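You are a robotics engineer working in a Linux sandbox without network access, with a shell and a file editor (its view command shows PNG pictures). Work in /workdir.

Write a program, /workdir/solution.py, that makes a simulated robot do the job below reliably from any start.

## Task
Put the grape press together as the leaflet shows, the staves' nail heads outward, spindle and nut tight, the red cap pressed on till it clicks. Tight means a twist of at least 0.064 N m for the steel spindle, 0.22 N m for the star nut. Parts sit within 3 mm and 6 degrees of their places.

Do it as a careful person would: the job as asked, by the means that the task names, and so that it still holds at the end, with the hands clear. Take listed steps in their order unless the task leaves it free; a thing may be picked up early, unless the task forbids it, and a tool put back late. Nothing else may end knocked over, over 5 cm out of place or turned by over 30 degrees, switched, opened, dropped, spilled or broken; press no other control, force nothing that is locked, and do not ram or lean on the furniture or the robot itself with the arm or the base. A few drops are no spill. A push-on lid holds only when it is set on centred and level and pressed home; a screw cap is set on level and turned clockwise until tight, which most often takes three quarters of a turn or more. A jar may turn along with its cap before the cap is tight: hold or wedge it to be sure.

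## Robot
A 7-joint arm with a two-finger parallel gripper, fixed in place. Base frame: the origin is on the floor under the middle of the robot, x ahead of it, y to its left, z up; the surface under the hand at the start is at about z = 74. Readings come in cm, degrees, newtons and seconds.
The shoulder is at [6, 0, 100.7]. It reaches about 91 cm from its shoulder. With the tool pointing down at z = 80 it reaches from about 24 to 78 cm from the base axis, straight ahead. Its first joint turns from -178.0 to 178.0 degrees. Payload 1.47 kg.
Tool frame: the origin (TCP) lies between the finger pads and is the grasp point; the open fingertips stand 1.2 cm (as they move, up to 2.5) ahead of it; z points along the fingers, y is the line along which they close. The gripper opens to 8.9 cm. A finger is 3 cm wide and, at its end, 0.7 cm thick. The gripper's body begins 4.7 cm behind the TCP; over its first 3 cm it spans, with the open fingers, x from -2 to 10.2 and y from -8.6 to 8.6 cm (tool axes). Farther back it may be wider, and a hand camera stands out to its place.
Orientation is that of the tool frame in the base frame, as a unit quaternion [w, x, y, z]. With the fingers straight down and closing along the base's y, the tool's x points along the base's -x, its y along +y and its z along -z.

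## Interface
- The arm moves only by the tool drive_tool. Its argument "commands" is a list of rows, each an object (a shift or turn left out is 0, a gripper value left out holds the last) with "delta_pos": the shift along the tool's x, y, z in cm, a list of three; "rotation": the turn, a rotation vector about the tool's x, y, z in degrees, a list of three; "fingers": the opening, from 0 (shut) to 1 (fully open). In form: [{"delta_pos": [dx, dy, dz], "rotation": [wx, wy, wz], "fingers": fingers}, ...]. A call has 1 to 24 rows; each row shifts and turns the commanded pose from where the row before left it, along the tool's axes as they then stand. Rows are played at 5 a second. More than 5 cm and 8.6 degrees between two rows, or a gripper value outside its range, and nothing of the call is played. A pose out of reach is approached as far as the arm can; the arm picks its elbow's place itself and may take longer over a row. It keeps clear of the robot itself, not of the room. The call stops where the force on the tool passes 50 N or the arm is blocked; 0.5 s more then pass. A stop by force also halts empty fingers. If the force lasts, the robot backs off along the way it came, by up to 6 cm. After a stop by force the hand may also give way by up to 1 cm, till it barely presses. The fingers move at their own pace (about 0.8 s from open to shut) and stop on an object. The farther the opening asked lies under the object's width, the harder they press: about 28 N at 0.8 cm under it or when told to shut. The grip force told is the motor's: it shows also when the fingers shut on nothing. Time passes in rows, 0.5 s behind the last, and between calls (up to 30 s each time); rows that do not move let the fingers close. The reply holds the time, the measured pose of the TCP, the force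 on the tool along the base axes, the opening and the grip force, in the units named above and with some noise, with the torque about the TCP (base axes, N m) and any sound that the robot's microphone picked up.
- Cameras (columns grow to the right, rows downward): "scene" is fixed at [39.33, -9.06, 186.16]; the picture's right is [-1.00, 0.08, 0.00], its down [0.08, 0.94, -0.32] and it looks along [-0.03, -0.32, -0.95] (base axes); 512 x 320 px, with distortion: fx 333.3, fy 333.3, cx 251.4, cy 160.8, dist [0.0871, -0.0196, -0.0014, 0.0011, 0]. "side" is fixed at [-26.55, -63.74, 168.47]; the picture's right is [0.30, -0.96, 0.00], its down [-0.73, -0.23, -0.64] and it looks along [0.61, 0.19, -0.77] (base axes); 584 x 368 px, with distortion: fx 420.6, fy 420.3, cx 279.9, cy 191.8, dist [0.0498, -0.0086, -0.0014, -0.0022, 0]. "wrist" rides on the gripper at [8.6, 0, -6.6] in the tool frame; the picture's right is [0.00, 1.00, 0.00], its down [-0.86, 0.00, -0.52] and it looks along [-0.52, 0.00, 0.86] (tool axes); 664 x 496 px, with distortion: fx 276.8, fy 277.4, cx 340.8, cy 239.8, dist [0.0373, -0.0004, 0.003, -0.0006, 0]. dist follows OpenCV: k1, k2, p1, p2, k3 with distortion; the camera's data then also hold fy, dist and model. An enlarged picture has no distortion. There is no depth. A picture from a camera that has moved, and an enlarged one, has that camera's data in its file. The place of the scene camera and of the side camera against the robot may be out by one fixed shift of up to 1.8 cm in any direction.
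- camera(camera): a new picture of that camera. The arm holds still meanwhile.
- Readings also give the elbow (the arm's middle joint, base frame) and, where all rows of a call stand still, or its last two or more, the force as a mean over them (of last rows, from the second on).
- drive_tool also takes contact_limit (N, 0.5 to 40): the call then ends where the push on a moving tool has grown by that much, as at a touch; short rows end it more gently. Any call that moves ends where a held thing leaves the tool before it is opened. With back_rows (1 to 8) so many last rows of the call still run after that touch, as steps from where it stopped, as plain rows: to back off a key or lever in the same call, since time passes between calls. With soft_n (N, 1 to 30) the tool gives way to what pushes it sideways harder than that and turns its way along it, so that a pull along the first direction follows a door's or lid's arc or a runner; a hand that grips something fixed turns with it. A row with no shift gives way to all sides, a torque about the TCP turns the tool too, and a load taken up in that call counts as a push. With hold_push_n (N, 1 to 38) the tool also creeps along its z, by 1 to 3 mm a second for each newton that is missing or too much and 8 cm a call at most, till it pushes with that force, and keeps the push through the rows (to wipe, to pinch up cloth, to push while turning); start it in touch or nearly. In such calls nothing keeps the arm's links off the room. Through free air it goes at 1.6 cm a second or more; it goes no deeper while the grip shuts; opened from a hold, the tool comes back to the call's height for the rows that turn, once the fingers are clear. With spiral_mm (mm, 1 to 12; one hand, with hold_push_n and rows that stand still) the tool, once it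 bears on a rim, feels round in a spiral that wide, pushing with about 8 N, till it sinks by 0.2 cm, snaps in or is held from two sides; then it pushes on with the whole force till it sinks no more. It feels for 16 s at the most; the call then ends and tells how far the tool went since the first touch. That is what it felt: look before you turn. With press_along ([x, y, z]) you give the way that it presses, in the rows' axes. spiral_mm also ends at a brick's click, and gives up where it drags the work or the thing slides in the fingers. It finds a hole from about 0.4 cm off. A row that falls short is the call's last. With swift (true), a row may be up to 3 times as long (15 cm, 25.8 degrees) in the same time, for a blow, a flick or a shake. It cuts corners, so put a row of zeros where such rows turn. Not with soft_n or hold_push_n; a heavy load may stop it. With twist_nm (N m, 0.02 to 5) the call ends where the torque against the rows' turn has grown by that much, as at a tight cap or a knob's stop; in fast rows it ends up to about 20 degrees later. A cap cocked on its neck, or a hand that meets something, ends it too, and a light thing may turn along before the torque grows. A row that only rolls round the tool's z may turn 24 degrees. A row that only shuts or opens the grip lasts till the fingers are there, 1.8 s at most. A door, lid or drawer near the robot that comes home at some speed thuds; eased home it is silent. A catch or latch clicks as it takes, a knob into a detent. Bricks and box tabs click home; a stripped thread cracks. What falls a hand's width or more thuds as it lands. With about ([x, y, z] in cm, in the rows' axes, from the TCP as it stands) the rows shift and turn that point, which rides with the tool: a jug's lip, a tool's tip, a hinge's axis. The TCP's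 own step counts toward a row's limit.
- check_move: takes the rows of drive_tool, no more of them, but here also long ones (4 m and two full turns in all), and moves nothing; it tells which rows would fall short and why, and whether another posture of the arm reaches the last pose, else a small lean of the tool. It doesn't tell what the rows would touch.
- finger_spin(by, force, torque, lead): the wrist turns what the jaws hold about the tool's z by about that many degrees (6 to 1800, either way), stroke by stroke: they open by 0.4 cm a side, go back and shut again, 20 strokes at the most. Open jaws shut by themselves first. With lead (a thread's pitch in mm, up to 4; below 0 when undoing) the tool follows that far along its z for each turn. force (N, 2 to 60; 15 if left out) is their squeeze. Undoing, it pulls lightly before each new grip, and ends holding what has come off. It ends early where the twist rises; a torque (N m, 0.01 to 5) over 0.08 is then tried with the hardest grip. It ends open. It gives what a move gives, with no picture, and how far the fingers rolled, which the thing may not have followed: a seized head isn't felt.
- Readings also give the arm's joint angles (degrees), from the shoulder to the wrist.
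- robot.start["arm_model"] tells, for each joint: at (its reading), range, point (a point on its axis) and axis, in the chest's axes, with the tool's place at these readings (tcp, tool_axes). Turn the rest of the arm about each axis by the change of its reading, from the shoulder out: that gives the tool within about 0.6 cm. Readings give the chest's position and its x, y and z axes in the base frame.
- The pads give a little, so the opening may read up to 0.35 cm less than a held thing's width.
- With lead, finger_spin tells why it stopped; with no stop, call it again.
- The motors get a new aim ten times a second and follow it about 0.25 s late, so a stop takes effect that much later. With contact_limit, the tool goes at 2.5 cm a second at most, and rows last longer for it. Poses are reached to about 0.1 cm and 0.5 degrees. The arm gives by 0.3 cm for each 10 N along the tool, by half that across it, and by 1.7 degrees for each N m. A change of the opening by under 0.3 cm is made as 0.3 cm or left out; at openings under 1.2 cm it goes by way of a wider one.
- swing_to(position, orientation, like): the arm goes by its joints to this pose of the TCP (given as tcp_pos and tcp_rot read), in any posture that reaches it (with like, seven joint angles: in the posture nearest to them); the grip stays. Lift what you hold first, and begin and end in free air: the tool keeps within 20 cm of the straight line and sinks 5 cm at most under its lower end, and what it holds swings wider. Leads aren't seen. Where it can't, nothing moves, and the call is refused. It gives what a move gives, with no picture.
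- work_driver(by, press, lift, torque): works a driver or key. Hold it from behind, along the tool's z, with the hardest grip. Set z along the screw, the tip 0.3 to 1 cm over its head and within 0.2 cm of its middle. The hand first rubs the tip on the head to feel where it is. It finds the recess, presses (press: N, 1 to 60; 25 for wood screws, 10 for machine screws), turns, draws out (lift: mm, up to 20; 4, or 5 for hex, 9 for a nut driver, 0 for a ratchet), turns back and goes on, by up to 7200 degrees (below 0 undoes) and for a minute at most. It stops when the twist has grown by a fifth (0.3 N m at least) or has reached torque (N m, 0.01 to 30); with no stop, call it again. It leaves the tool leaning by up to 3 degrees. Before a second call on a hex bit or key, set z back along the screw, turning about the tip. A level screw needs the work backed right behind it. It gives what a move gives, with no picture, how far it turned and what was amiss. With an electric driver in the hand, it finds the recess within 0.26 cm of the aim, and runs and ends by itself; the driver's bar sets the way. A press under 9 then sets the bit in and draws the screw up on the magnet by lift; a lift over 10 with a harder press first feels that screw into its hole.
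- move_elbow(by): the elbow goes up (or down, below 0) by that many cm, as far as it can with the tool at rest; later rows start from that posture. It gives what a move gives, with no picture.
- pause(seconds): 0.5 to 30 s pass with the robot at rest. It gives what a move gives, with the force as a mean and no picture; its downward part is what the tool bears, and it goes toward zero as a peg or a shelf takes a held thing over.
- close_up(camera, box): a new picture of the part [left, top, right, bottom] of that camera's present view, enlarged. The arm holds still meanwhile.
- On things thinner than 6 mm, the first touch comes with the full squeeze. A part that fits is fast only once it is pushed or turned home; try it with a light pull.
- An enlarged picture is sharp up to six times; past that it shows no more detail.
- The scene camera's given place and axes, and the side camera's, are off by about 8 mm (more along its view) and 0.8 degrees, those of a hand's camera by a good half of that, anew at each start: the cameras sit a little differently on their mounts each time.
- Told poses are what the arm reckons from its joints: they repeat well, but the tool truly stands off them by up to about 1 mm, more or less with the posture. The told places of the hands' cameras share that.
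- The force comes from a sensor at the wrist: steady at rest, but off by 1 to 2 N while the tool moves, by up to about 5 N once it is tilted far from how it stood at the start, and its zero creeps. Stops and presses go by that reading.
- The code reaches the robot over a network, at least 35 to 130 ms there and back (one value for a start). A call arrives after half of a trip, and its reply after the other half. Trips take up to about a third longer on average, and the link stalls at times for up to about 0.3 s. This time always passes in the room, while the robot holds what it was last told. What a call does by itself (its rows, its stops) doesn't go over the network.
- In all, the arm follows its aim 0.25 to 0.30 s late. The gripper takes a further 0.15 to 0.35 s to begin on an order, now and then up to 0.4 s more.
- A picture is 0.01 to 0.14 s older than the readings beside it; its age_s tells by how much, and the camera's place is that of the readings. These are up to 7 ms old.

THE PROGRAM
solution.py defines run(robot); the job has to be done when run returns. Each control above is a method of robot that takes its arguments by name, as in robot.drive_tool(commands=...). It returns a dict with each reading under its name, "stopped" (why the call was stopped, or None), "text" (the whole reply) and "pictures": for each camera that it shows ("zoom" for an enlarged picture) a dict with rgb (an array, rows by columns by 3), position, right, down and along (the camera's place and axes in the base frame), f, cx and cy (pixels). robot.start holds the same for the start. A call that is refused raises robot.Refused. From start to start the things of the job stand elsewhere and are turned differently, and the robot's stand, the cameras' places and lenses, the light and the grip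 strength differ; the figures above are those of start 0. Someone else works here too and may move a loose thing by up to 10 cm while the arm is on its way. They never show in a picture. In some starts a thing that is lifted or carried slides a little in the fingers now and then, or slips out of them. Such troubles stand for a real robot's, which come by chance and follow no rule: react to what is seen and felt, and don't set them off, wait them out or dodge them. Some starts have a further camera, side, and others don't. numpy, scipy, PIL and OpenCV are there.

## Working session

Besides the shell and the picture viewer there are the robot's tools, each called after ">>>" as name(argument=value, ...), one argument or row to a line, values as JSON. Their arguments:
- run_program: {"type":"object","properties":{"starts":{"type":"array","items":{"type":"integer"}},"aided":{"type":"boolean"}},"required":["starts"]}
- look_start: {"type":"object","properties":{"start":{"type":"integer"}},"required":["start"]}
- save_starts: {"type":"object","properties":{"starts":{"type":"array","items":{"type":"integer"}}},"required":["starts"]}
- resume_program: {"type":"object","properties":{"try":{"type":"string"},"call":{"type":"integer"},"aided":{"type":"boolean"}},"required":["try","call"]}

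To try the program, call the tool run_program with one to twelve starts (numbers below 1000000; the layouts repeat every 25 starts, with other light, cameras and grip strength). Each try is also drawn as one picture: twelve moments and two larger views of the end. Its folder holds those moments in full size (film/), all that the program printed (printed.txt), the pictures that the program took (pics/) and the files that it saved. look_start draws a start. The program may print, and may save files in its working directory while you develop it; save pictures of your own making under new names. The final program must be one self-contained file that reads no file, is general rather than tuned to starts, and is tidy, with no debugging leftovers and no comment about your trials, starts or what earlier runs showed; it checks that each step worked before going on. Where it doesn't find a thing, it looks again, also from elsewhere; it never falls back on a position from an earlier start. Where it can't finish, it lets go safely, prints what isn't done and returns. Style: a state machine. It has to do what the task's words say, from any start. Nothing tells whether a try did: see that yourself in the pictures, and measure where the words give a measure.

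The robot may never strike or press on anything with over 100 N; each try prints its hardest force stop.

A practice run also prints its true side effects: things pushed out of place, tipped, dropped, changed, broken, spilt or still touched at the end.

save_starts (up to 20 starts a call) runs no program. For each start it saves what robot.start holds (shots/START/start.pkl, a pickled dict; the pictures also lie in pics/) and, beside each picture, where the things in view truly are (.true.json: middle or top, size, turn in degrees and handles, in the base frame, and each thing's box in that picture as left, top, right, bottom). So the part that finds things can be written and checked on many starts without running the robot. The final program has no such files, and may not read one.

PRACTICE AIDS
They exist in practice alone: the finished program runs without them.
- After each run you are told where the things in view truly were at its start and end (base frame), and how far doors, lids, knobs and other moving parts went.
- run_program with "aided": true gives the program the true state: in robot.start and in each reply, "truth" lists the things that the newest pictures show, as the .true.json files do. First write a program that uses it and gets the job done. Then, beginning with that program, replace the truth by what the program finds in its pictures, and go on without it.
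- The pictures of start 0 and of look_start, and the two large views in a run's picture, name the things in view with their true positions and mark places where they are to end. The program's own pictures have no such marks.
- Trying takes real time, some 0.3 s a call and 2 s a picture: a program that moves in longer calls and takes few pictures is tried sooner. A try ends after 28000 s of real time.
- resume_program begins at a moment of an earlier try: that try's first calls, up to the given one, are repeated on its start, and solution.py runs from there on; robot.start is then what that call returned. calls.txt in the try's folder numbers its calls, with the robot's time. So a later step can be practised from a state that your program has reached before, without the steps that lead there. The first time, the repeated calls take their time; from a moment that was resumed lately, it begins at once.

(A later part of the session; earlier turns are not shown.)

```bash
cd /workdir/dev; cat p8_job.py
```

```text
# ---------------------------------------------------------------- the job

TOUCH = 4.0
GIVE = 0.015
EASY_REACH = 61.0
PATIENCE = 8
NUT_TWIST = 0.32
PROBES = np.array([(0, 0), (0, 0), (0.14, 0), (-0.14, 0), (0, 0.14), (0, -0.14), (0.25, 0.1), (-0.25, 0.1)])
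STUBBY = (GRID, PLATE, NUT, CAP, SPOUT)
ANGULAR = (STAVE, BOARD, NUT, SPOUT)


def likes(kind, T):
    """The poses in which a thing looks the same; of a round thing on its side, those with a nearly level x axis."""
    if kind.round and 10 < tilt_of(T) < 170:
        level_x = np.degrees(np.arctan2(-T[2, 0], T[2, 1]))
        return [T @ turn(z=level_x + slant) @ S for S in kind.same[::9] for slant in (0, -7, 7, -14, 14)]
    return [T @ S for S in kind.same]


class Seat:
    """Where a kind of thing can go: poses in the frame of a base, or on the table.

    Lowered there, the thing can first touch `mouth` above, and is in once it is less than `play` above.
    The hand may let go up to `drop` above. A fastened thing ends `travel` lower. `swerve` is how far
    the thing keeps along its own x and y, low down and high up, to pass what is in its way.
    """

    def __init__(self, kind, base, places, mouth, play=0.3, drop=0.0, travel=0.0, swerve=((0, 0), (0, 0)), roll=0.0):
        self.kind, self.base, self.places, self.mouth, self.play = kind, base, places, mouth, play
        self.drop, self.travel, self.swerve, self.roll = drop, travel, swerve, roll

    @property
    def frame(self):
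        return np.eye(4) if self.base is None else self.base.pose

    def station(self, world, thing, grips):
        poses = [T for place in self.places for T in likes(self.kind, self.frame @ place)]
        lean = 70 if self.base is not world.pan else 25 if self.kind is SPINDLE else 46
        return Station(world, thing, poses, grips, self.drop, self.roll, lean)

    def holds(self, thing):
        """Whether a thing is in this seat, or on its thread."""
        _, angle, goal = self.kind.offset(thing.pose, self.frame @ self.places[0])
        x, y, z = thing.middle - apply(goal, self.kind.centre)
        return np.hypot(x, y) < 0.3 and -self.travel - 0.5 < z < 0.3 and (tilt_of(thing.pose) if self.travel else angle) < 5


def on_table(kind, places):
    """A seat on the bare table, where the first touch is the end of the way."""
    return Seat(kind, None, places, 0.5, play=2.0)


def leaflet_steps(world):
    """The seats on the press in the leaflet's order; of the staves and the boards, the farther ones first."""
    pan = world.pan

    def far_first(places):
        return sorted(places, key=lambda T: -world.chain.distance(pan.pose @ T @ shift(y=2)))

    return [Seat(SPINDLE, pan, [shift(z=6.95)], 0.1, travel=0.9, roll=-90),
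            Seat(GRID, pan, [shift(z=7.0)], 14.25, drop=3.0),
            *(Seat(STAVE, pan, [T], 1.6, drop=1.15)
              for T in far_first([turn(z=18 + 36 * k) @ flat(5.78, 0, 7.0, 90) for k in range(10)])),
            Seat(HOOP, pan, [shift(z=14.2)], 1.6),
            *(Seat(BOARD, pan, [T], 7.2, swerve=((0, 0.12), (0, -0.3))) for T in far_first([flat(0, 0, 8.6, 0), flat(0, 0, 8.6, 180)])),
            Seat(PLATE, pan, [shift(z=16.6)], 4.65),
            Seat(NUT, pan, [shift(z=18.63)], 2.62, travel=1.03, roll=-90),
            Seat(CAP, pan, [shift(z=20.37)], 0.88, travel=0.12),
            Seat(CUP, pan, [shift(15.97, 0, 1.08)], 0.6),
            Seat(SPOUT, pan, [shift(10.5, 0, 6.25)], 1.55, swerve=((0, 0), (0.6, 0)))]


class Job:
    """The state machine. Each state is a method that returns the next state, or None at the end."""

    def __init__(self, robot):
        self.arm = Arm(robot)
        self.world = World(self.arm.chain)
        self.eyes = Eyes(self.arm, self.world)
        scene = robot.start["pictures"]["scene"]
        eye, along = np.array(scene["position"]), np.array(scene["along"])
        self.bearing = self.arm.chain.polar(shift(*eye + along * (TABLE - eye[2]) / along[2]) @ DOWN)[0]
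        self.views, self.steps, self.done, self.amiss, self.restart = [], None, [], [], self.survey
        self.thing = self.seat = self.origin = self.plan = self.place = self.lost = self.examined = None
        self.aside, self.free_force = np.zeros(2), np.zeros(3)
        self.setbacks = self.tries = self.moves = 0

    def run(self):
        state = self.survey
        while state:
            try:
                state = state()
            except (Trouble, self.arm.robot.Refused) as trouble:
                state = self.troubled(state, trouble)

    # ---- getting to know the table

    def survey(self):
        """Finds the press and the leaflet."""
        arm, world = self.arm, self.world
        arm.line(shift(z=max(TABLE + 38 - arm.aim[2, 3], 0)) @ arm.aim)
        self.views = self.eyes.overview(self.bearing, ROUND_FAR + (ROUND_WIDE if self.setbacks else ()))
        world.outline = table_outline(self.views)
        pan = None if world.outline is None else self.eyes.search(world.pan, self.views)
        if pan is None:
            raise Trouble("the press is not to be seen")
        world.pan.put(flat(*pan[:2, 3], TABLE, yaw_of(pan)))
        world.leaflet.put(find_leaflet(self.views, world.pan.pose))
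        return self.calibrate

    def calibrate(self):
        """Measures how the camera sits on the hand, by looking at the pan from all sides."""
        arm, world = self.arm, self.world
        bearing, distance = arm.chain.polar(world.pan.pose @ DOWN)[:2]
        for back, height, lean, roll in ((3, 26.5, 0, 100), (5, 20, 12, 0), (3, 26.5, 0, -100)):
            self.eyes.travel(arm.chain.from_polar(bearing, min(distance, 60) - back, TABLE + height, lean, 0, roll))
            self.views.append(self.eyes.look())
        self.align()
        return self.gauge if distance < 73 else self.identify

    def align(self):
        measured = calibrate(self.views, self.world.pan.pose)
        if measured is None:
            raise Trouble("the pictures of the pan do not agree")
        self.arm.mount = measured[0]
        self.world.pan.put(measured[1])
        for view in self.views:
            view.cam = view.tool @ self.arm.mount

    def gauge(self):
        """Touches the pan's floor lightly with the shut fingers, to learn how high the hand truly stands."""
        arm = self.arm
        bearing, distance = arm.chain.polar(self.world.pan.pose @ DOWN)[:2]
        floor = arm.chain.from_polar(bearing, distance - np.clip(distance - 68, 0, 2.5), TABLE + 7.0 + tip(0), 0, 0, -90)
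        arm.fingers(0)
        self.eyes.travel(shift(z=3) @ floor)
        touched = arm.line(shift(z=0.8) @ floor, step=0.5, contact_limit=TOUCH) or arm.line(
            shift(z=-1.2) @ floor, step=0.17, contact_limit=TOUCH)
        arm.line(shift(z=-0.2) @ arm.aim)
        excess = arm.tool[2, 3] - floor[2, 3]
        if not touched or abs(excess) > 0.8:
            raise Trouble("the pan's floor is not felt where it is seen")
        arm.excess += excess
        arm.line(shift(z=4) @ floor, step=1.5)
        arm.settle()
        arm.fingers(FULL_OPENING)
        arm.line(arm.chain.from_polar(bearing, min(distance, 60) - 3, TABLE + 26.5, 0, 0, -90))
        for view in self.views:
            view.tool = shift(z=-excess) @ view.tool
        self.align()
        return self.identify

    def identify(self):
        """Finds the rack, the stand and the loose parts, the large ones first."""
        world, eyes = self.world, self.eyes
        self.views = [classify(view, eyes.tone) for view in self.views[:-3]] + eyes.overview(self.bearing, ROUND_NEAR)
        world.outline = table_outline(self.views)
        world.leaflet.put(find_leaflet(self.views, world.pan.pose))
        for thing in [world.rack, *world.parts[1:4], world.stand, *world.parts[4:10]]:
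            thing.put(eyes.search(thing, self.views, None if thing.kind is SPOUT else 1))
            if thing is world.rack and thing.local is not None:
                for stave, slot in zip(world.parts[10:], SLOTS):
                    stave.put(thing.pose @ slot, thing)
            if thing is world.stand and thing.local is not None:
                world.parts[0].put(thing.pose @ shift(z=0.8), thing)
        if world.rack.local is None or world.stand.local is None:
            raise Trouble("the rack or the spindle's stand is not to be seen")
        self.steps, self.restart, self.setbacks = leaflet_steps(world), self.choose, 0
        return self.choose

    # ---- what to do next

    def choose(self):
        """Picks the next thing to move and its seat."""
        world = self.world
        if len(self.done) == len(self.steps):
            return self.review
        self.moves += 1
        if self.moves > 4 * PATIENCE or self.setbacks > PATIENCE:
            return self.let_go
        if self.lost:
            self.thing, self.lost.hint = self.lost, self.lost.middle
            return self.find
        if world.chain.distance(world.pan.pose) > EASY_REACH + 2.5 and not self.done:
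            return self.make_room
        self.seat = self.steps[len(self.done)]
        spare = [thing for thing in world.parts if thing.kind is self.seat.kind and thing not in self.done]
        self.thing = thing = min(spare, key=self.turn_of)
        if thing.local is None:
            return self.find
        return self.examine if thing.doubtful else self.resume if self.seat.holds(thing) else self.prepare

    def turn_of(self, thing):
        """Orders like parts: one that is lost or lies on the press, then those that gave least trouble, strays first."""
        world = self.world
        if thing.local is None:
            return thing.failures > 1, thing.failures, False, 0
        on_press = np.linalg.norm((thing.middle - world.pan.pose[:3, 3])[:2]) < 9 and thing.middle[2] > TABLE + 6
        return not on_press, thing.failures, thing.base is not None, world.chain.distance(thing.pose)

    def resume(self):
        """Goes on with a thing that is already in its seat."""
        seat, thing = self.seat, self.thing
        goal = seat.frame @ seat.places[0]
        self.place = seat.places[0] @ turn(z=yaw_of(inv(goal) @ thing.pose) if thing.kind is NUT else 0)
        thing.put(shift(z=min(thing.pose[2, 3] - goal[2, 3], 0) * bool(seat.travel)) @ seat.frame @ self.place, seat.base)
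        return self.fasten if seat.travel else self.check

    def make_room(self):
        """The press stands too far off: plans to slide it nearer, and first puts aside what is in its way."""
        world, pan = self.world, self.world.pan.pose
        toward = flat(0, 0, 0, yaw_of(inv(pan)) + world.chain.polar(pan @ DOWN)[0] + 180)
        board, options = rect(-9.93, 19.74, -9.76, 9.76), []
        for aside in range(-40, 41, 10):
            ends = [shift(*apply(toward @ turn(z=aside), (length, 0, 0))) for length in np.arange(1, 16, 0.25)]
            end = next((T for T in ends if world.chain.distance(pan @ T) < EASY_REACH), ends[-1])
            hulls = [cv2.convexHull(np.float32(np.vstack([board, board + T[:2, 3]]))) for T in (np.eye(4), end)]

            def blocks(thing):
                P = summits(apply(inv(pan) @ thing.pose, thing.kind.dots), 0.8)[:, :2]
                now, then = (np.array([-cv2.pointPolygonTest(hull, p, True) for p in P.tolist()]) for hull in hulls)
                return (then < np.minimum(now - 0.1, 0.6 if thing is world.rack else 1.5)).any()

            blocking = [thing for thing in world.known(world.pan) if thing.base is None and blocks(thing)]
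            if all(thing in world.parts for thing in blocking):
                options.append((4 * len(blocking) + np.linalg.norm(end[:2, 3]) + 50 * (end is ends[-1]), end, blocking))
        if not options:
            raise Trouble("the press is out of reach and hemmed in")
        _, end, blocking = min(options, key=lambda option: option[0])
        if not blocking:
            self.thing, self.seat = world.pan, Seat(PAN, None, [pan @ end], 0)
            return self.prepare
        self.thing = blocking[0]
        if self.thing.doubtful:
            return self.examine
        swept = [apply(pan @ shift(*end[:3, 3] * u), PAN.dots) for u in (0.5, 1.0, 1.3)]
        spots = world.free_spots(self.thing, self.thing.kind.rests[0], self.thing.middle, swept)
        self.seat = on_table(self.thing.kind, [T for spot in spots for T in spot])
        return self.prepare

    def find(self):
        """Looks for a thing that is not where it was: near that place first, then over the whole table."""
        world, eyes, thing = self.world, self.eyes, self.thing
        self.arm.fingers(FULL_OPENING)
        for near, stops in ((thing.hint, None), (None, ROUND_FAR + ROUND_NEAR), (None, ROUND_WIDE)):
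            if stops or near is not None:
                views = eyes.overview(self.bearing, stops) if stops else eyes.inspect(near, away=22)
                T = eyes.search(thing, views, None if thing in world.parts else 1, near)
                if T is None and thing in world.parts:
                    search = eyes.searcher(thing, views)
                    T = eyes.make_out(thing, search, eyes.seeds(thing, search, near)[:3])
                if T is not None:
                    thing.put(T)
                    thing.doubtful, self.lost = thing in world.parts, None
                    return self.choose
        thing.barren = []
        raise Trouble(f"the {thing.kind.name} is not to be seen")

    def examine(self):
        """Makes out from near by how a thing lies."""
        eyes, thing, place = self.eyes, self.thing, self.thing.middle
        self.arm.fingers(FULL_OPENING)
        views = eyes.inspect(place, np.array([-80, 0, 80]) + (0, 35, -35)[self.setbacks % 3], 11)
        thing.put(eyes.make_out(thing, eyes.searcher(thing, views), [place]))
        thing.doubtful, self.examined = False, thing
        if thing.local is None:
            thing.hint, thing.barren = place, thing.barren + [place]
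        return self.choose

    def prepare(self):
        """Chooses a grip; if none works both at the thing and at its seat, a place to set it down between."""
        world, thing, seat = self.world, self.thing, self.seat
        grips = thing.kind.grips
        if not seat.places:
            raise Trouble("there is no free place on the table")
        source = Station(world, thing, likes(thing.kind, thing.pose), grips)
        self.plan = choose_grip(source, seat.station(world, thing, grips))
        if self.plan is None and thing is not world.pan:
            self.seat, self.plan = self.detour(source)
        if self.plan is None:
            raise Trouble(f"there is no way to grip the {thing.kind.name}")
        self.place, self.tries = inv(self.seat.frame) @ self.plan.target, 0
        self.arm.heard.clear()
        return self.approach

    def stopovers(self):
        """Seats in which the thing could wait: a free slot of the rack, the stand, or a free place on the table."""
        world, thing, kind = self.world, self.thing, self.thing.kind
        if kind is STAVE:
< truncated lines 293-366 >
... < arm.width < plan.width + 0.35:
            arm.fingers(plan.opening)
            raise Trouble(f"the fingers missed the {thing.kind.name}")
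        if thing is world.pan:
            return self.slide
        slip = (inv(arm.tool) @ plan.take)[:3, 3] * (1, 0, 1)
        arm.load = thing.kind, shift(*slip) @ inv(plan.grip)
        self.origin = Seat(thing.kind, thing.base, [inv(thing.base.pose) @ plan.source if thing.base else plan.source], 1.25)
        thing.put(None)
        self.examined = None
        if arm.line(shift(z=2) @ arm.aim, step=0.7, contact_limit=15):
            raise Trouble(f"the {thing.kind.name} is caught")
        return self.carry

    def slide(self):
        """Draws the press nearer by its rim."""
        arm, pan, plan = self.arm, self.world.pan, self.plan
        start = arm.tool
        arm.line(shift(*plan.leave[:2, 3] - plan.take[:2, 3]) @ arm.aim, step=0.5, contact_limit=38)
        arm.line(arm.tool)
        arm.fingers(plan.release)
        pan.put(shift(*arm.tool[:2, 3] - start[:2, 3]) @ pan.pose)
        arm.line(shift(z=4) @ arm.aim)
        arm.fingers(FULL_OPENING)
        if not self.eyes.follow(pan, self.eyes.inspect(pan.middle, (0,), 20), (1, 1, 0.03, 0.05, 0.05, 5)):
            self.lost = pan
        self.moves = 0
        return self.choose

    # ---- putting it in its seat

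    def seated_tool(self):
        """The tool's pose when the load is in its seat."""
        return self.seat.frame @ self.place @ inv(self.arm.load[1])

    def carry(self):
        """Brings the load over its seat, and measures both it and the seat in one picture."""
        arm, world, eyes, seat = self.arm, self.world, self.eyes, self.seat
        leave = self.seated_tool()
        eyes.travel(shift(z=max(world.lift(leave, arm.width, world.points(), arm.load), seat.mouth + 2)) @ leave)
        view = eyes.look()
        if arm.width < self.plan.least:
            arm.load = None
            raise Dropped("it is no longer between the fingers")
        local = eyes.held(view, self.tries >= 2)
        if local is not None:
            arm.load = seat.kind, local
        if np.linalg.norm(rotvec(inv(leave) @ self.seated_tool())) > 10:
            return self.feel
        if seat.base and not eyes.follow(seat.base, [view]):
            self.lost = seat.base
            raise Trouble(f"the {seat.base.kind.name} is not where it was")
        self.free_force = arm.force
        self.aside = (seat.frame @ self.place)[:2, :2] @ PROBES[self.tries] * (seat.base is not None)
        return self.lower

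    def lower(self):
        """Lowers the load, slowly where it enters and where it comes to rest, and gives way to what guides it."""
        arm, seat = self.arm, self.seat
        leave = self.seated_tool()
        short = min(rise(leave, hand_boxes(self.plan.release), self.world.points(), 0.1), seat.drop)
        end = short if short > 0.05 else -0.25
        low, high = np.array(seat.swerve) @ (seat.frame @ self.place)[:2, :2].T

        def at(height):
            return shift(*self.aside + low + (high - low) * ramp(height, 2.6, 5.5), height) @ leave

        heights = [arm.aim[2, 3] - leave[2, 3]]
        while heights[-1] > end:
            careful = -0.7 < heights[-1] - seat.mouth < 0.9 or heights[-1] < end + 0.8
            heights.append(max(heights[-1] - (0.17 if careful else 0.5), end))
        arm.line(at(heights[0]), step=1.0)
        stopped = arm.follow([at(height) for height in heights[1:]], contact_limit=TOUCH)
        reached = arm.tool[2, 3] - leave[2, 3]
        if not stopped or reached < short + seat.play:
            return self.start_thread if seat.kind is SPINDLE and seat.travel else self.release
        if reached < min(heights[0], seat.mouth) - 0.15:
            self.aside += (arm.tool - at(reached))[:2, 3] + GIVE * (arm.force - self.free_force)[:2]
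            return self.lower
        return self.feel

    def feel(self):
        """The load bears on something: feels for the hole with a stubby thing, or looks again and tries a little aside."""
        arm, seat = self.arm, self.seat
        leave = self.seated_tool()
        self.tries += 1
        if self.tries == len(PROBES):
            raise Trouble(f"the {seat.kind.name} does not go in")
        if seat.base is self.world.stand and arm.tool[2, 3] - leave[2, 3] < seat.mouth - 0.7 and self.tries < 6:
            return self.stir
        if seat.kind in STUBBY and seat.base and self.tries % 2 and arm.tool[2, 3] - leave[2, 3] < seat.mouth + 0.5:
            arm.rest(3, hold_push_n=8, spiral_mm=4, press_along=(-arm.aim[2, :3]).tolist())
            if arm.tool[2, 3] - leave[2, 3] < seat.mouth - 0.3:
                self.aside = (arm.tool - leave)[:2, 3]
                return self.lower
        arm.line(shift(z=1) @ arm.aim, step=0.5)
        return self.carry

    def stir(self):
        """The spindle's shoulder bears on the stand: narrowing circles of its stub draw the stand right under it."""
        arm = self.arm
        centre = shift(z=0.35) @ arm.tool
        arm.follow([centre] + [shift(*circle(r, 1, 30 * k)[0]) @ centre for k, r in enumerate(np.linspace(0.22, 0.08, 84))] + [centre])
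        self.aside = (centre - self.seated_tool())[:2, 3]
        return self.lower

    def release(self):
        arm, seat = self.arm, self.seat
        arm.load = None
        self.thing.put(seat.frame @ self.place, seat.base)
        arm.fingers(self.plan.release)
        return self.fasten if seat.travel else self.check

    def check(self):
        """Backs off and sees whether the thing sits in its seat."""
        arm, world, eyes, thing, seat = self.arm, self.world, self.eyes, self.thing, self.seat
        thing.put(shift(z=-seat.travel) @ seat.frame @ self.place, seat.base)
        arm.line(shift(z=max(world.lift(arm.aim, arm.width, world.points()), 5)) @ arm.aim, step=1.5)
        if seat not in self.steps:
            thing.doubtful = True
            return self.choose
        if not self.sits(thing, [eyes.look()]) and not self.sits(thing, eyes.inspect(thing.middle)):
            raise Trouble(f"the {thing.kind.name} does not sit in its place")
        self.done.append(thing)
        self.setbacks = self.moves = 0
        return self.choose

    def sits(self, thing, views):
        """Whether the pictures show a thing where it is taken to be."""
        if thing.base and not self.eyes.follow(thing.base, views):
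            return False
        T, share = self.eyes.refit(thing, views, (0.08, 0.08, 0.4, 2, 2, 2), (0.5, 0.35) + FINE, frame=thing.pose)
        x, y, z = apply(T, thing.kind.centre) - thing.middle
        return share > 0.35 and np.hypot(x, y) < 0.3 and -0.5 < z < 0.33 and thing.kind.offset(T, thing.pose)[1] < 5

    # ---- fastening

    def fasten(self):
        return {SPINDLE: self.screw_spindle, NUT: self.screw_nut, CAP: self.press_cap}[self.seat.kind]

    def way_left(self):
        """How much farther the thing has to go down until it is fast."""
        return (self.thing.pose - self.seat.frame @ self.place)[2, 3] + self.seat.travel

    def start_thread(self):
        """Turns the spindle into the first of its thread, and tries it with a light pull."""
        arm = self.arm
        axis = shift(*apply(arm.tool @ arm.load[1], (0, 0, 0)))
        start = shift(z=-0.1) @ arm.aim
        sweep = 200 if tilt_of(arm.aim) > 172 and arm.joints[6] < -55 else 90
        arm.follow([axis @ turn(z=-a) @ inv(axis) @ start for a in np.arange(0, sweep + 1, 7.5)], twist_nm=0.3)
        bearing = arm.aim
        arm.line(shift(z=0.2) @ bearing)
        if not arm.line(shift(z=1.1) @ bearing, step=0.12, contact_limit=5):
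            return self.feel
        arm.line(bearing)
        return self.release

    def stroke(self, width, sink, twist):
        """Rolls back with open fingers, grips and turns three quarters. True if the twist ended it."""
        arm = self.arm
        arm.fingers(width + 1.1)
        arm.roll(-90 * np.floor((arm.chain.polar(arm.aim)[5] + 150) / 90))
        arm.raise_elbow()
        arm.fingers(width - 1.0)
        arm.rest(2)
        arm.line(shift(*GIVE * arm.force[:2]) @ arm.aim)
        by = 150 - arm.chain.polar(arm.aim)[5]
        return arm.roll(by, sink=sink * by / 360, twist_nm=twist) is not None

    def upright_over(self, local, width):
        """Brings the open hand, pointing straight down, to a pose in the frame of the thing."""
        arm = self.arm
        goal = self.thing.pose @ local @ DOWN @ shift(z=-tip(width))
        rolls = [goal @ turn(z=a) for a in range(0, 360, 90)]
        goal = min(rolls, key=lambda T: abs(arm.chain.polar(T)[5] - arm.chain.polar(arm.aim)[5]))
        if tilt_of(arm.aim) < 178 or np.linalg.norm((goal - arm.aim)[:3, 3]) > 1.5:
            self.eyes.travel(shift(z=5) @ goal)
            if arm.line(goal, step=0.7, contact_limit=TOUCH):
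                raise Trouble(f"the fingers met the {self.thing.kind.name}")

    def screw_spindle(self):
        arm = self.arm
        self.upright_over(shift(z=10.7), 1.2)
        home = arm.aim[2, 3] - self.way_left()
        for _ in range(12):
            twisted = self.stroke(1.2, 0.15, 0.07)
            if arm.aim[2, 3] < home + (0.3 if twisted else -0.1):
                break
        arm.fingers(2.4)
        arm.roll(-arm.chain.polar(arm.aim)[5])
        for _ in range(4):
            stopped = arm.read(arm.robot.finger_spin(by=720, force=20, torque=0.1, lead=1.5))
            arm.aim = arm.tool
            if stopped and "torque asked" in stopped:
                return self.check
        raise Trouble("the spindle does not come tight")

    def screw_nut(self):
        arm = self.arm
        self.upright_over(shift(z=0.55), 5.4)
        lowest = arm.aim[2, 3] - self.way_left() - 0.1
        for _ in range(20):
            if self.stroke(5.4, 0.175 if arm.aim[2, 3] > lowest else 0, 0.13) and self.tighten():
                self.place = self.place @ turn(z=wrap(yaw_of(inv(self.thing.pose) @ arm.tool @ DOWN), 90))
                arm.fingers(6.5)
                return self.check
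        raise Trouble("the star nut does not come tight")

    def tighten(self):
        """Turns the nut in small steps and reads the twist at rest. True once that is well over what is asked."""
        arm = self.arm
        arm.fingers(6.5)
        arm.roll(-90 * np.round(arm.chain.polar(arm.aim)[5] / 90))
        arm.rest(2)
        free = arm.twist
        arm.fingers(4.4)
        for step in range(40):
            arm.roll(2)
            twist = abs(arm.twist - free)
            if step >= 2 and twist > NUT_TWIST:
                return True
            if step >= 20 and twist < 0.06:
                break
        return False

    def press_cap(self):
        """Presses the cap with the shut fingertips, a little harder each time, until it clicks."""
        arm = self.arm
        self.eyes.travel(shift(z=3) @ arm.aim)
        arm.fingers(0)
        top = shift(*apply(self.thing.pose, (0, 0, 1.8))) @ turn(z=yaw_of(arm.aim @ DOWN)) @ DOWN @ shift(z=-tip(0))
        self.eyes.travel(shift(z=1.5) @ top)
        arm.line(shift(z=-0.2) @ top, step=0.17, contact_limit=TOUCH)
        while not arm.heard_click() and arm.force[2] < 45 and arm.aim[2, 3] > top[2, 3] - 5.5 and arm.tool[2, 3] > top[2, 3] - 0.8:
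            if arm.line(shift(*GIVE * arm.force[:2], -0.13) @ arm.aim):
                break
        arm.line(shift(z=2) @ top, step=0.5)
        arm.fingers(4)
        if not arm.heard_click():
            raise Trouble("the cap did not click")
        return self.check

    # ---- trouble, and the end

    def troubled(self, state, trouble):
        print(f"Trouble in '{state.__name__}': {trouble}")
        self.setbacks += 1
        if self.thing in self.world.parts and self.thing not in self.done:
            self.thing.doubtful = True
            self.thing.failures += not isinstance(trouble, Dropped)
        if state in (self.let_go, self.park):
            return self.park if state == self.let_go else self.report
        if self.setbacks > PATIENCE + 2:
            return self.let_go
        return self.trace_drop if isinstance(trouble, Dropped) else self.recover

    def recover(self):
        """Gets clear, and has a thing in the hand put back where it came from."""
        arm = self.arm
        if not arm.load and arm.reply["grip_force"] > 3:
            arm.fingers(arm.width + 1.2)
        if arm.twisted():
            arm.untwist()
        else:
            arm.line(shift(z=3) @ arm.tool, step=1.0)
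        if arm.load:
            self.seat, self.place, self.tries = self.origin, self.origin.places[0], 0
            self.plan.release = self.plan.opening
            return self.carry
        return self.let_go if self.setbacks > PATIENCE else self.restart

    def trace_drop(self):
        """A thing has left the hand: sees whether it fell into its seat or back into its old place."""
        arm, thing = self.arm, self.thing
        thing.hint, thing.barren = arm.tool[:3, 3] * (1, 1, 0) + (0, 0, TABLE), []
        arm.line(shift(z=3) @ arm.tool, step=1.0)
        arm.fingers(self.plan.opening)
        for seat, place in ((self.seat, self.place), (self.origin, self.origin.places[0])):
            thing.put(seat.frame @ place, seat.base)
            if np.linalg.norm((thing.middle - thing.hint)[:2]) < 9 and self.sits(thing, self.eyes.inspect(thing.middle)):
                return self.release if seat is self.seat else self.choose
        thing.put(None)
        return self.choose

    def review(self):
        """A last look at the parts that show on the finished press."""
        views = self.eyes.inspect(apply(self.world.pan.pose, (5, 0, 12)), (-80, 0, 80), 18)
        doubtful = [thing for thing in self.done if thing.kind in (STAVE, HOOP, CAP, CUP, SPOUT) and not self.sits(thing, views)]
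        self.amiss = [thing for thing in doubtful if not self.sits(thing, self.eyes.inspect(thing.middle))]
        return self.park

    def let_go(self):
        """Gives up. A thing in the hand is first lowered till it stands on what is under it."""
        arm = self.arm
        if arm.load:
            depth = apply(arm.tool @ arm.load[1], arm.load[0].dots)[:, 2].min() - TABLE + 0.3
            arm.line(shift(z=-depth) @ arm.aim, step=0.4, contact_limit=TOUCH)
            arm.load = None
            arm.fingers(arm.width + 1.2)
            arm.line(shift(z=8) @ arm.aim, step=1.0)
        return self.park

    def park(self):
        arm = self.arm
        self.eyes.travel(arm.chain.from_polar(self.bearing, 45, TABLE + 36))
        return self.report

    def report(self):
        missing = [seat.kind.name for seat in self.steps[len(self.done):]] if self.steps else ["all of it"]
        missing += [f"{thing.kind.name} (not seen in its place at the end)" for thing in self.amiss]
        print("Not done: " + ", ".join(missing) if missing else "The press is put together.")


def run(robot):
    Job(robot).run()
```

```bash
cd /workdir/dev; sed -n 286,372p p8_job.py
```

```text
        self.arm.heard.clear()
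        return self.approach

    def stopovers(self):
        """Seats in which the thing could wait: a free slot of the rack, the stand, or a free place on the table."""
        world, thing, kind = self.world, self.thing, self.thing.kind
        if kind is STAVE:
            P = world.points(thing, world.rack)[:, :2]
            free = [S for S in SLOTS if np.linalg.norm(P - (world.rack.pose @ S)[:2, 3], axis=1).min() > 2]
            for S in sorted(free, key=lambda S: world.chain.distance(world.rack.pose @ S)):
                yield Seat(kind, world.rack, [S, S @ turn(z=180)], 1.25)
        if kind is SPINDLE:
            yield Seat(kind, world.stand, [shift(z=0.8)], 3.75)
        for rest in kind.rests[kind is SPINDLE:]:
            for spot in world.free_spots(thing, rest, thing.middle):
                yield on_table(kind, spot)

    def detour(self, source):
        """The easiest stopover, with the plan to get there, of those from which the seat is the fewest moves away."""
        world, thing, kind = self.world, self.thing, self.thing.kind
        stops = {stop: stop.station(world, thing, kind.grips) for stop in self.stopovers()}
        goals, reached = [(0.0, self.seat.station(world, thing, kind.grips))], set()
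        while goals:
            linked, options = [], []
            for stop in [stop for stop in stops if stop not in reached]:
                links = [(cost + link.cost, link) for cost, goal in goals[:4] for link in [choose_grip(stops[stop], goal)] if link]
                if links:
                    cost, link = min(links, key=lambda f: f[0])
                    linked.append((cost, Station(world, thing, likes(kind, link.source), kind.grips)))
                    reached.add(stop)
                    options += [(cost + plan.cost, stop, plan) for plan in [choose_grip(source, linked[-1][1])] if plan]
                    options += [(cost + plan.cost + 20, stop, plan) for plan in [choose_grip(source, stops[stop])] if plan]
            if options:
                return min(options, key=lambda option: option[0])[1:]
            goals = sorted(linked, key=lambda f: f[0])
        if kind in ANGULAR and thing.failures % 2 == 0:
            loose = Station(world, thing, [thing.pose], loosened(kind.grips))
            for stop in [stop for stop in stops if stop.base is None]:
                plan = choose_grip(loose, stop.station(world, thing, loose.grips))
                if plan:
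                    return stop, plan
        return self.seat, None

    # ---- taking a thing

    def approach(self):
        """Hovers over the thing and makes sure of its pose."""
        arm, world, eyes, thing, plan = self.arm, self.world, self.eyes, self.thing, self.plan
        arm.fingers(plan.opening)
        eyes.travel(world.hover(plan.take, plan.opening))
        views, before = [eyes.look()], thing.pose
        base = thing if thing is world.pan else thing.base
        if base and not eyes.follow(base, views):
            self.lost = base
            return self.choose
        if thing is not world.pan:
            sure = base or thing is self.examined
            sigma = (0.15, 0.15, 0.03, 1.5, 1.5, 1.5) if sure else (0.5, 0.5, 0.03, 0.2, 0.2, 4)
            T, share = eyes.refit(thing, views, sigma, FINE if sure else WIDE + FINE[-1:])
            if share < (0.6 if base is world.rack else 0.35):
                thing.hint, thing.doubtful = thing.middle, True
                if base is not world.rack:
                    thing.put(None)
                return self.choose
            thing.put(T, base)
        gap, angle, _ = thing.kind.offset(thing.pose, before)
        if gap > 0.6 or angle > 8:
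            return self.choose
        plan.source = thing.kind.offset(plan.source, thing.pose)[2]
        plan.take = plan.source @ plan.grip
        return self.grasp

    def grasp(self):
        """Goes down gently, shuts the fingers and checks that they hold the right width."""
        arm, world, thing, plan = self.arm, self.world, self.thing, self.plan
        self.eyes.travel(shift(z=max(world.lift(plan.take, plan.opening, world.points()), 2.0)) @ plan.take)
        stopped = arm.line(plan.take, step=0.6, contact_limit=TOUCH)
        if stopped and arm.tool[2, 3] > plan.take[2, 3] + 0.25:
            raise Trouble(f"the fingers met something on their way to the {thing.kind.name}")
        arm.fingers(0 if plan.loose else plan.width - (0.35 if thing.kind is CUP else 1.0))
        if not plan.least < arm.width < plan.width + 0.35:
            arm.fingers(plan.opening)
            raise Trouble(f"the fingers missed the {thing.kind.name}")
        if thing is world.pan:
            return self.slide
        slip = (inv(arm.tool) @ plan.take)[:3, 3] * (1, 0, 1)
        arm.load = thing.kind, shift(*slip) @ inv(plan.grip)
```

```bash
cd /workdir/dev; cat p6_world.py; cat t37.py cases.py
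```

```text
# ---------------------------------------------------------------- what stands where, and room to move

class Thing:
    """One thing on the table. Its pose is None while it is unknown or in the hand, and doubtful if it may lie otherwise.

    `hint` is where it was lost, `barren` lists the places where a close look did not show it,
    and `failures` counts the steps that went wrong with it.
    """

    def __init__(self, kind):
        self.kind, self.base, self.local, self.doubtful = kind, None, None, kind is SPOUT
        self.hint, self.barren, self.failures = None, [], 0

    @property
    def pose(self):
        return self.local if self.base is None else self.base.pose @ self.local

    @property
    def middle(self):
        return apply(self.pose, self.kind.centre)

    def put(self, T, base=None):
        """Sets the pose. With a base, the thing follows when that is found elsewhere."""
        self.base, self.local = base, T if base is None else inv(base.pose) @ T


def summits(P, cell=0.3):
    """The highest of the points over each cell of the table."""
    P = P[np.argsort(-P[:, 2])]
    return P[np.unique(np.round(P[:, :2] / cell) @ (10000, 1), return_index=True)[1]]


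def corners(boxes):
    B = boxes.reshape(-1, 3, 2)
    return np.concatenate([B[:, (0, 1, 2), (i, j, k)] for i in (0, 1) for j in (0, 1) for k in (0, 1)])


def rise(T, boxes, P, margin):
    """How far boxes in the frame T must go straight up to stand a margin clear above the points."""
    C = apply(T, corners(boxes))
    low, high = C.min(0) - 1.8 * margin, C.max(0) + 1.8 * margin
    P = P[(P > low).all(1) & (P[:, :2] < high[:2]).all(1)]
    Q, down = apply(inv(T), P), np.where(np.abs(T[2, :3]) < 1e-6, 1e-6, -T[2, :3])
    ends = np.sort((boxes.reshape(-1, 3, 2) + (-margin, margin)) / down[:, None], 2)
    Q = (Q / down).astype(np.float32)
    most = 0.0
    for enter, leave in ends.transpose(0, 2, 1):
        last = (leave - Q).min(1)
        most = last[last > (enter - Q).max(1)].max(initial=most)
    return float(most)


def holds_any(T, boxes, P, margin=0.0):
    """Whether any of the points lie in, or within a margin of, boxes in the frame T."""
    Q = apply(inv(T), P)[:, None]
    return ((Q > boxes[:, ::2] - margin) & (Q < boxes[:, 1::2] + margin)).all(2).any()


def arch(z):
    """The lowest concave curve over the values."""
    z, i = np.array(z, float), 0
    while i < len(z) - 1:
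        j = i + 1 + int(((z[i + 1:] - z[i]) / np.arange(1, len(z) - i)).argmax())
        z[i:j + 1], i = np.linspace(z[i], z[j], j - i + 1), j
    return z


class World:
    """The things as last seen, and the free room between them."""

    def __init__(self, chain):
        self.chain, self.outline = chain, None
        self.pan, self.leaflet, self.rack, self.stand = Thing(PAN), Thing(LEAFLET), Thing(RACK), Thing(STAND)
        self.parts = [Thing(kind) for kind in (SPINDLE, GRID, BOARD, BOARD, HOOP, CUP, PLATE, NUT, CAP, SPOUT, *[STAVE] * 10)]

    def known(self, *skip):
        return [thing for thing in (self.pan, self.leaflet, self.rack, self.stand, *self.parts)
                if thing.local is not None and thing not in skip]

    def riders(self, base):
        return [thing for thing in self.parts if thing.base is base]

    def dots(self, *skip):
        return np.vstack([np.zeros((1, 3))] + [apply(thing.pose, thing.kind.dots) for thing in self.known(*skip)])

    def points(self, *skip):
        return summits(self.dots(*skip))

    def covers(self, kind, T, *skip):
        """The meshes, with their poses, that may hide some of a thing at a pose."""
        return [(other.kind.mesh, other.pose) for other in self.known(self.leaflet, *skip)
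                if np.linalg.norm(other.middle - apply(T, kind.centre)) < other.kind.radius + kind.radius + 8]

    def on_table(self, p):
        """How far inside the table's edge a place is."""
        return cv2.pointPolygonTest(self.outline, (float(p[0]), float(p[1])), True)

    def level(self, p):
        """The height of the flat surface at a place."""
        if self.rack.local is not None:
            x, y, _ = apply(inv(self.rack.pose), p)
            if abs(x) < 5.5 and -17 < y < 12:
                return TABLE + 2.05
        if self.pan.local is not None:
            x, y, _ = apply(inv(self.pan.pose), p)
            if -9.9 < x < 19.7 and abs(y) < 9.8:
                return TABLE + (8.6 if np.hypot(x, y) < 9 else 1.0)
        return TABLE

    def sunk(self, P):
        """How deep points lie in the table, the rack or the pan's board."""
        depth = TABLE - P[:, 2].min()
        for base, (x0, x1, y0, y1) in ((self.rack, (-5.5, 5.5, -17, 12)), (self.pan, (-9.9, 19.7, -9.8, 9.8))):
            x, y, z = apply(inv(base.pose), P).T
            depth = max(depth, np.min([x - x0, x1 - x, y - y0, y1 - y, 0.9 - z], 0).max())
        return depth

    def lift(self, T, width, P, load=None, floor=TABLE, sag=0.0, margin=1.2):
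        """How far the tool must go up for the arm and its load, hanging lower by `sag`, to clear the points and the floor."""
        frames = [(T, hand_boxes(width)), self.chain.forearm(T)]
        if load:
            frames.append((shift(z=-sag) @ T @ load[1], load[0].bounds))
        return max(max(rise(F, boxes, P, margin), floor + margin - apply(F, corners(boxes))[:, 2].min())
                   for F, boxes in frames)

    def route(self, start, goal, width, load=None):
        """Tool poses up from the start, round the shoulder over everything and down to the goal."""
        chain, P = self.chain, self.points()
        a, b = chain.polar(start), chain.polar(goal)
        b[0] = a[0] + wrap(b[0] - a[0])
        pace = np.array([1 / 4.2 * np.radians(max(a[1], b[1])), 1 / 4.2, 1 / 4.2, 1 / 7.8, 1 / 7.8, 1 / 7.8])
        far = np.linalg.norm(start[:2, 3] - goal[:2, 3]) > 12
        for pull, lean in ((0, 0), (4, 0), (0, 15), (8, 0), (4, 15), (0, 30), (14, 0), (10, 20), (20, 10)):
            t = np.linspace(0, 1, int(2.5 * np.linalg.norm((b - a) * pace) + pull + lean / 2) + 2)
            Q = a + np.outer(t, b - a) + np.outer(np.minimum(1, 4 * np.minimum(t, 1 - t)), (0, -pull, 0, lean, 0, 0))
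            if max(a[3], b[3]) > STRAIGHT_WRIST and max(abs(a[4]), abs(b[4])) > 13:
                Q[:, 3:5] = np.transpose([np.interp(t, (0, 0.5, 1), (a[k], via, b[k])) for k, via in ((3, 12), (4, 0))])
            Q[:, 2] += [self.lift(chain.from_polar(*q), width, P, load, TABLE + 7 * (far and 0.2 < u < 0.8), 1.6 * (far and u < 0.9))
                        for q, u in zip(Q, t)]
            Q[1:-1, 2] = ndimage.maximum_filter1d(Q[:, 2], 3)[1:-1]
            Q[:, 2] = arch(Q[:, 2])
            steps = np.diff(Q, axis=0) * pace
            way = np.r_[0, np.cumsum(np.maximum(np.linalg.norm(steps[:, :3], axis=1), np.linalg.norm(steps[:, [0, 3, 4, 5]], axis=1)))]
            marks = np.linspace(0, way[-1], int(way[-1]) + 2)
            poses = [chain.from_polar(*q) for q in np.stack([np.interp(marks, way, column) for column in Q.T], 1)]
            if chain.spare(np.array(poses[1:-1] + [goal])).min() > -0.1:
                up, down = poses[0][2, 3] - start[2, 3] > 0.2, poses[-1][2, 3] - goal[2, 3] > 0.2
                return poses[:1] * 2 * int(up) + poses[1:] + [poses[-1], goal] * int(down)
        raise Trouble("there is no free way for the arm")

    def vantage(self, point, roll, width, away=11.0):
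        """A tool pose with about this roll from which the camera sees a point from near by."""
        P, bearing = self.points(), self.chain.polar(shift(*point) @ DOWN)[0]
        for lean in range(0, 61, 10):
            T = self.chain.from_polar(bearing, 50, 0, lean, 0, roll * (1 - lean / 80))
            T = shift(*(point - apply(T, (1.5, 0, away)))) @ T
            T = shift(z=self.lift(T, width, P)) @ T
            if self.chain.spare(T) > 1.5:
                return T
        raise Trouble("a place is out of the camera's reach")

    def hover(self, T, width):
        """A tool pose a little back from a grip, leaning outward if need be, from which the camera sees the thing."""
        P, pivot = self.points(), flat(*T[:3, 3], self.chain.polar(T)[0])
        for lean in (0, 8, 16, -8, 24, -16, 32, -24, 40, -32):
            H = shift(z=1.5) @ pivot @ turn(y=-lean) @ inv(pivot) @ T @ shift(z=-5)
            H = shift(z=self.lift(H, width, P)) @ H
            if self.chain.spare(H) > 0.5:
                return H
        raise Trouble("a place is out of the camera's reach")

    def free_spots(self, thing, rest, near, avoid=()):
        """Poses on the bare table, in easy reach, where a thing could be set down in a resting pose."""
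        grid = plane_grid(self.chain.shoulder, 160, 2.0, TABLE)
        taken = np.ones(grid.shape[:2], np.uint8)
        cv2.fillConvexPoly(taken, np.int32((self.outline[:, 0] - grid[0, 0, :2]) * 2), 0)
        cells = np.int32(np.round((np.vstack([self.points(thing), *avoid]) - grid[0, 0])[:, :2] * 2).clip(0, 320))
        taken[cells[:, 1], cells[:, 0]] = 1
        room = ndimage.distance_transform_edt(1 - taken) / 2
        places = grid[::4, ::4].reshape(-1, 3)
        distance = np.linalg.norm(places[:, :2] - self.chain.shoulder[:2], axis=1)
        places = places[(distance > 36) & (distance < 65) & (room[::4, ::4].ravel() > 1)]
        spins, foot = [turn(z=a) for a in range(0, 360, 30)], summits(apply(rest, thing.kind.dots), 0.8)
        feet = np.array([apply(S, foot)[:, :2] for S in spins])
        cells = np.int32(np.round((places[:, None, None, :2] + feet - grid[0, 0, :2]) * 2).clip(0, 320))
        gap = room[cells[..., 1], cells[..., 0]].min(2)
        cost = np.linalg.norm(places - near, axis=1) / 8 - np.minimum(gap.mean(1), 6) + 99 * (gap.max(1) < 1.5)
        chosen = []
        for k in np.argsort(cost)[:np.count_nonzero(cost < 50)]:
            if len(chosen) < 3 and all(np.linalg.norm(places[k] - places[j]) > 7 for j in chosen):
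                chosen.append(k)
        return [[shift(*places[k]) @ S @ rest for S, g in zip(spins, gap[k]) if g >= 1.5] for k in chosen]


# ---------------------------------------------------------------- choosing a grip

class Station:
    """Equally good poses of a thing at which the hand is to take it or let it go, with one of the grips.

    The hand may let go up to `drop` above them, is best rolled by about `roll` and leans by `lean` at most.
    """

    def __init__(self, world, thing, poses, grips, drop=0.0, roll=0.0, lean=70.0):
        self.world, self.kind, self.poses, self.grips, self.drop = world, thing.kind, poses, grips, drop
        self.points, self.ways = world.points(thing), {}
        self.tools = np.array(poses)[None] @ np.array([G for G, _, _ in grips])[:, None]
        _, _, _, outward, sideways, rolls = np.moveaxis(world.chain.polar(self.tools), -1, 0)
        slant = np.abs(self.tools[..., 2, 1])
        last_joint = np.abs(rolls - sideways * (1 + np.minimum(outward, 20) / 40))
        self.bounds = (np.abs(rolls - roll) / 250 + np.maximum(last_joint - 145, 0) / 20 + np.abs(sideways) / 50
                       + np.maximum(-outward / 30, outward / 150) + 2 * slant)
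        hands = {width: corners(hand_boxes(width)) for width in {width for _, width, _ in grips}}
        lowest = np.array([(T[:, 2, :3] @ hands[width].T).min(1) + T[:, 2, 3] for T, (_, width, _) in zip(self.tools, grips)])
        span = np.linalg.norm(world.chain.wrist(self.tools), axis=-1)
        cramped = (outward > STRAIGHT_WRIST) & ((np.abs(sideways) > 13) | (span < 28 + 6 * (outward > 42)))
        self.bounds[(lowest < TABLE + 0.1) | (np.maximum(np.abs(rolls), last_joint) > 165) | (np.abs(sideways) > 55) | (outward < -50) | cramped
                    | (self.tools[..., 2, 2] > -np.cos(np.radians(lean))) | (slant > 0.65)
                    | (world.chain.spare(self.tools) < 0.3)] = np.inf

    def best(self, g):
        """The best way to use grip g here, as (cost, tool pose, the thing's pose, opening), or None."""
        if g not in self.ways:
            self.ways[g] = self.try_grip(g)
        return self.ways[g]

    def try_grip(self, g):
        G, width, _ = self.grips[g]
        world, best, fits = self.world, None, {}
        if holds_any(G, np.vstack([hand_boxes(width + 0.25), hand_boxes(width + 1.2)]), self.kind.dots):
            return None
        for k in np.argsort(self.bounds[g]):
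            cost, T = self.bounds[g, k], self.tools[g, k]
            if cost == np.inf or best and cost > best[0] - 0.15:
                break
            for opening, extra in ((min(width + 1.6, 8.8), 0.0), (min(width + 0.8, 8.8), 0.2), (min(width + 2.6, 8.8), 0.5)):
                boxes, attitude = np.vstack([hand_boxes(opening), hand_boxes(width)[:4]]), (opening, *T[2, :3].round(2))
                if attitude not in fits:
                    fits[attitude] = rise(T, hand_boxes(opening - 0.5), apply(self.poses[k], self.kind.dots), 0.0) == 0
                if best and cost + extra > best[0] or not fits[attitude] or apply(T, corners(boxes))[:, 2].min() < TABLE + 0.1:
                    continue
                above = rise(T, boxes, self.points, 0.25)
                F, forearm = world.chain.forearm(T)
                if above > self.drop + 0.01 or rise(F, forearm, self.points, 0.5) or apply(F, corners(forearm))[:, 2].min() < TABLE:
                    continue
                lift = world.lift(T, opening, self.points, None if self.kind is PAN else (self.kind, inv(G)))
                spare = world.chain.spare(shift(z=lift) @ T)
                tight = rise(T, boxes, self.points, 0.8) > above + 0.7
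                total = cost + extra + 0.5 * above + 0.6 * tight + 0.25 * max(2.5 - spare, 0)
                if spare > 0.1 and (best is None or total < best[0]):
                    best = total, T, self.poses[k], opening
        return best


class Plan:
    """A grip with the tool's poses and openings for taking a thing and for letting it go."""

    def __init__(self, grip, loose, take, leave):
        self.cost = grip[2] + take[0] + leave[0]
        self.grip, self.width, _ = grip
        _, self.take, self.source, self.opening = take
        _, self.leave, self.target, self.release = leave
        self.loose, self.least = loose, 0.35 if loose else self.width - 0.55


def choose_grip(source, target):
    """The easiest grip that works at both stations, or None."""
    grips = source.grips
    bounds = np.array([cost for _, _, cost in grips]) + source.bounds.min(1) + target.bounds.min(1)
    found, stations = [], sorted((target, source), key=lambda station: -len(station.ways))
    for g in np.argsort(bounds):
        if bounds[g] == np.inf or len(found) >= 12 or found and bounds[g] > min(plan.cost for plan in found) - 0.2:
            break
        if all(station.best(g) for station in stations):
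            found.append(Plan(grips[g], grips is not source.kind.grips, source.best(g), target.best(g)))
    for plan in sorted(found, key=lambda plan: plan.cost):
        if source.world.chain.solve([plan.take, plan.leave])[1].all():
            return plan
    return None


def presses(world, thing):
    """Ways to set the shut fingertips on a thing's top, as grips of no width."""
    tops = summits(apply(thing.pose, thing.kind.dots))
    around_each = KDTree(tops).query_ball_point(tops, 0.7, return_length=True)
    tops = summits(tops[around_each >= 0.7 * np.percentile(around_each, 90)], 1.2)
    bearing, found = world.chain.polar(shift(*thing.middle) @ DOWN)[0], []
    for outward, sideways, roll in product((0, 20, -20, 40, -40, 58), (0, 20, -20, 40, -40, 54, -54), range(-135, 136, 45)):
        T = world.chain.from_polar(bearing, 50, 0, outward, sideways, roll)
        C = apply(T, corners(hand_boxes(0)[:2]))
        lowest = C[C[:, 2] < C[:, 2].min() + 0.05].mean(0)
        found += [(inv(thing.pose) @ shift(*p - lowest) @ T, 0.0, np.linalg.norm((p - thing.middle)[:2]) / 2) for p in tops]
    return found


def choose_drag(world, thing):
    """How the shut fingertips can draw a thing into the open, as (tool pose on it, shift), or None."""
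    own, near, hand = apply(thing.pose, thing.kind.dots), world.dots(thing), hand_boxes(0)
    near = near[(np.linalg.norm((near - thing.middle)[:, :2], axis=1) < 35) & (near[:, 2] > own[:, 2].min() + 0.3)]
    solid, shadow, tops, ways = KDTree(near), KDTree(near[:, :2]), summits(near), []
    for way in np.c_[np.vstack([circle(3, 16), circle(6, 16)]), np.zeros(32)]:
        touching = [np.count_nonzero(solid.query(own + u * way)[0] < 0.3) for u in np.linspace(0, 1, 13)]
        if max(touching) <= touching[0] + 3 and world.on_table(thing.middle + way) > 5:
            room = np.minimum(shadow.query((own + way)[:, :2])[0], 2.5).mean()
            ways.append((abs(world.chain.distance(shift(*thing.middle + way)) - 52) / 15 - room, way))
    grips = presses(world, thing)
    for _, way in sorted(ways, key=lambda f: f[0])[:8]:
        station = Station(world, thing, [thing.pose, shift(*way) @ thing.pose], grips)
        costs = station.bounds.max(1) + [cost for _, _, cost in grips]
        for g in np.argsort(costs)[:np.count_nonzero(costs < np.inf)]:
            T = station.tools[g, 0]
            path = [shift(*u * way) @ T for u in (0, 1, 0.5)]
            if any(holds_any(U, hand, near, 0.3) for U in path) or rise(T, hand, own, 0.0) > 0.4:
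                continue
            backs = [shift(z=0.8) @ U @ shift(z=-5) for U in path[:2]]
            if not any(rise(U, hand, tops, 0.3) or rise(*world.chain.forearm(U), tops, 4.0) for U in backs):
                return T, way
    return None
from dv import *
from cases import *
import time
rng=np.random.default_rng(0)
def chain_of(job,empty=False):
    th=job.thing; w=job.world; kind=th.kind; c=w.chain; seat=job.seat; out=[]
    if empty:
        for o in w.parts:
            if o is not th and o.kind is kind and o.base is not w.pan: o.put(None)
    for _ in range(6):
        t=time.time(); job.seat=seat
        try: job.prepare(); p=job.plan; assert p
        except (Trouble,AssertionError) as e:
            d=choose_drag(w,th)
            if d is None: out.append('NOWAY[%.0fs]'%(time.time()-t)); break
            out.append('DRAG%s %.0f[%.0fs]'%(c.polar(d[0])[3:].round(),np.linalg.norm(d[1]),time.time()-t)); th.put(shift(*d[1])@th.pose); continue
        a,b=c.polar(p.take).round().astype(int),c.polar(p.leave).round().astype(int); s=job.seat
        out.append(f"{'~'*p.loose}w{p.width:.1f}({a[3]},{a[4]},{a[5]}|{b[3]},{b[4]},{b[5]})>{s.base.kind.name if s.base else int(tilt_of(p.target))}[{time.time()-t:.0f}s]")
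        if s is seat: break
        th.put(p.target if s.base else shift(*rng.normal(0,.15,2))@shift(*p.target[:3,3])@turn(z=rng.normal(0,1.5))@shift(*-p.target[:3,3])@p.target,s.base)
    return ' '.join(out)
if __name__=='__main__':
  C=cases('029')
  for k in map(int,sys.argv[1:]):
    job,M=state_after(*C[k]); print(k,chain_of(job),flush=True)
from dv import *
import re
def cases(run,pattern="no way to grip"):
    out=[]
    for d in sorted(glob.glob(f'/workdir/runs/{run}_start*')):
        n=0
        for l in open(d+'/log.txt'):
            m=re.match(r'\s+pic (\d+)',l)
            if m: n=int(m[1])
            if 'TROUBLE' in l and pattern in l: out.append((os.path.basename(d),n))
    return out
def state_after(r,n):
    M=metas(r); m=M[n+1] if n+1 in M else pickle.load(open(rundir(r)+'/end.pkl','rb'))
    job=job_of(r,m); w=job.world; job.thing=[w.pan,w.leaflet,w.rack,w.stand,*w.parts][M[n]['thing']]
    job.steps=leaflet_steps(w); job.seat=next(s for s in job.steps if s.kind is job.thing.kind and not any(t is not job.thing and t.local is not None and t.kind is s.kind and s.holds(t) for t in w.parts))
    return job,M
if __name__=='__main__':
    ims=[]
    for k,(r,n) in enumerate(cases('029')):
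        job,M=state_after(r,n); th=job.thing; w=job.world
        v=view_of(M[n-1]); im=overlay(v,[(th.kind.mesh,th.pose)],1,covers=[]); c=np.int32(v.project(th.middle)).clip((130,100),(530,390))
        im=im[c[1]-100:c[1]+100,c[0]-130:c[0]+130].copy(); cv2.putText(im,f'{k} {r[9:]}',(3,14),0,.5,(255,255,0),2); ims.append(im)
        L=inv(w.rack.pose)@th.pose
        print(k,r,n,'rack xyz',apply(L,th.kind.centre).round(1),'z',L[:3,2].round(2),'y',L[:3,1].round(2),'polar',w.chain.polar(shift(*th.middle)@DOWN)[:2].round(), 'head az %.0f'%wrap(np.degrees(np.arctan2(th.pose[1,2],th.pose[0,2]))-w.chain.polar(shift(*th.middle)@DOWN)[0]))
    ims+=[0*ims[0]]*(-len(ims)%5)
    cv2.imwrite('/workdir/tmp/m.png',np.vstack([np.hstack(ims[i:i+5]) for i in range(0,len(ims),5)])[...,::-1])
```

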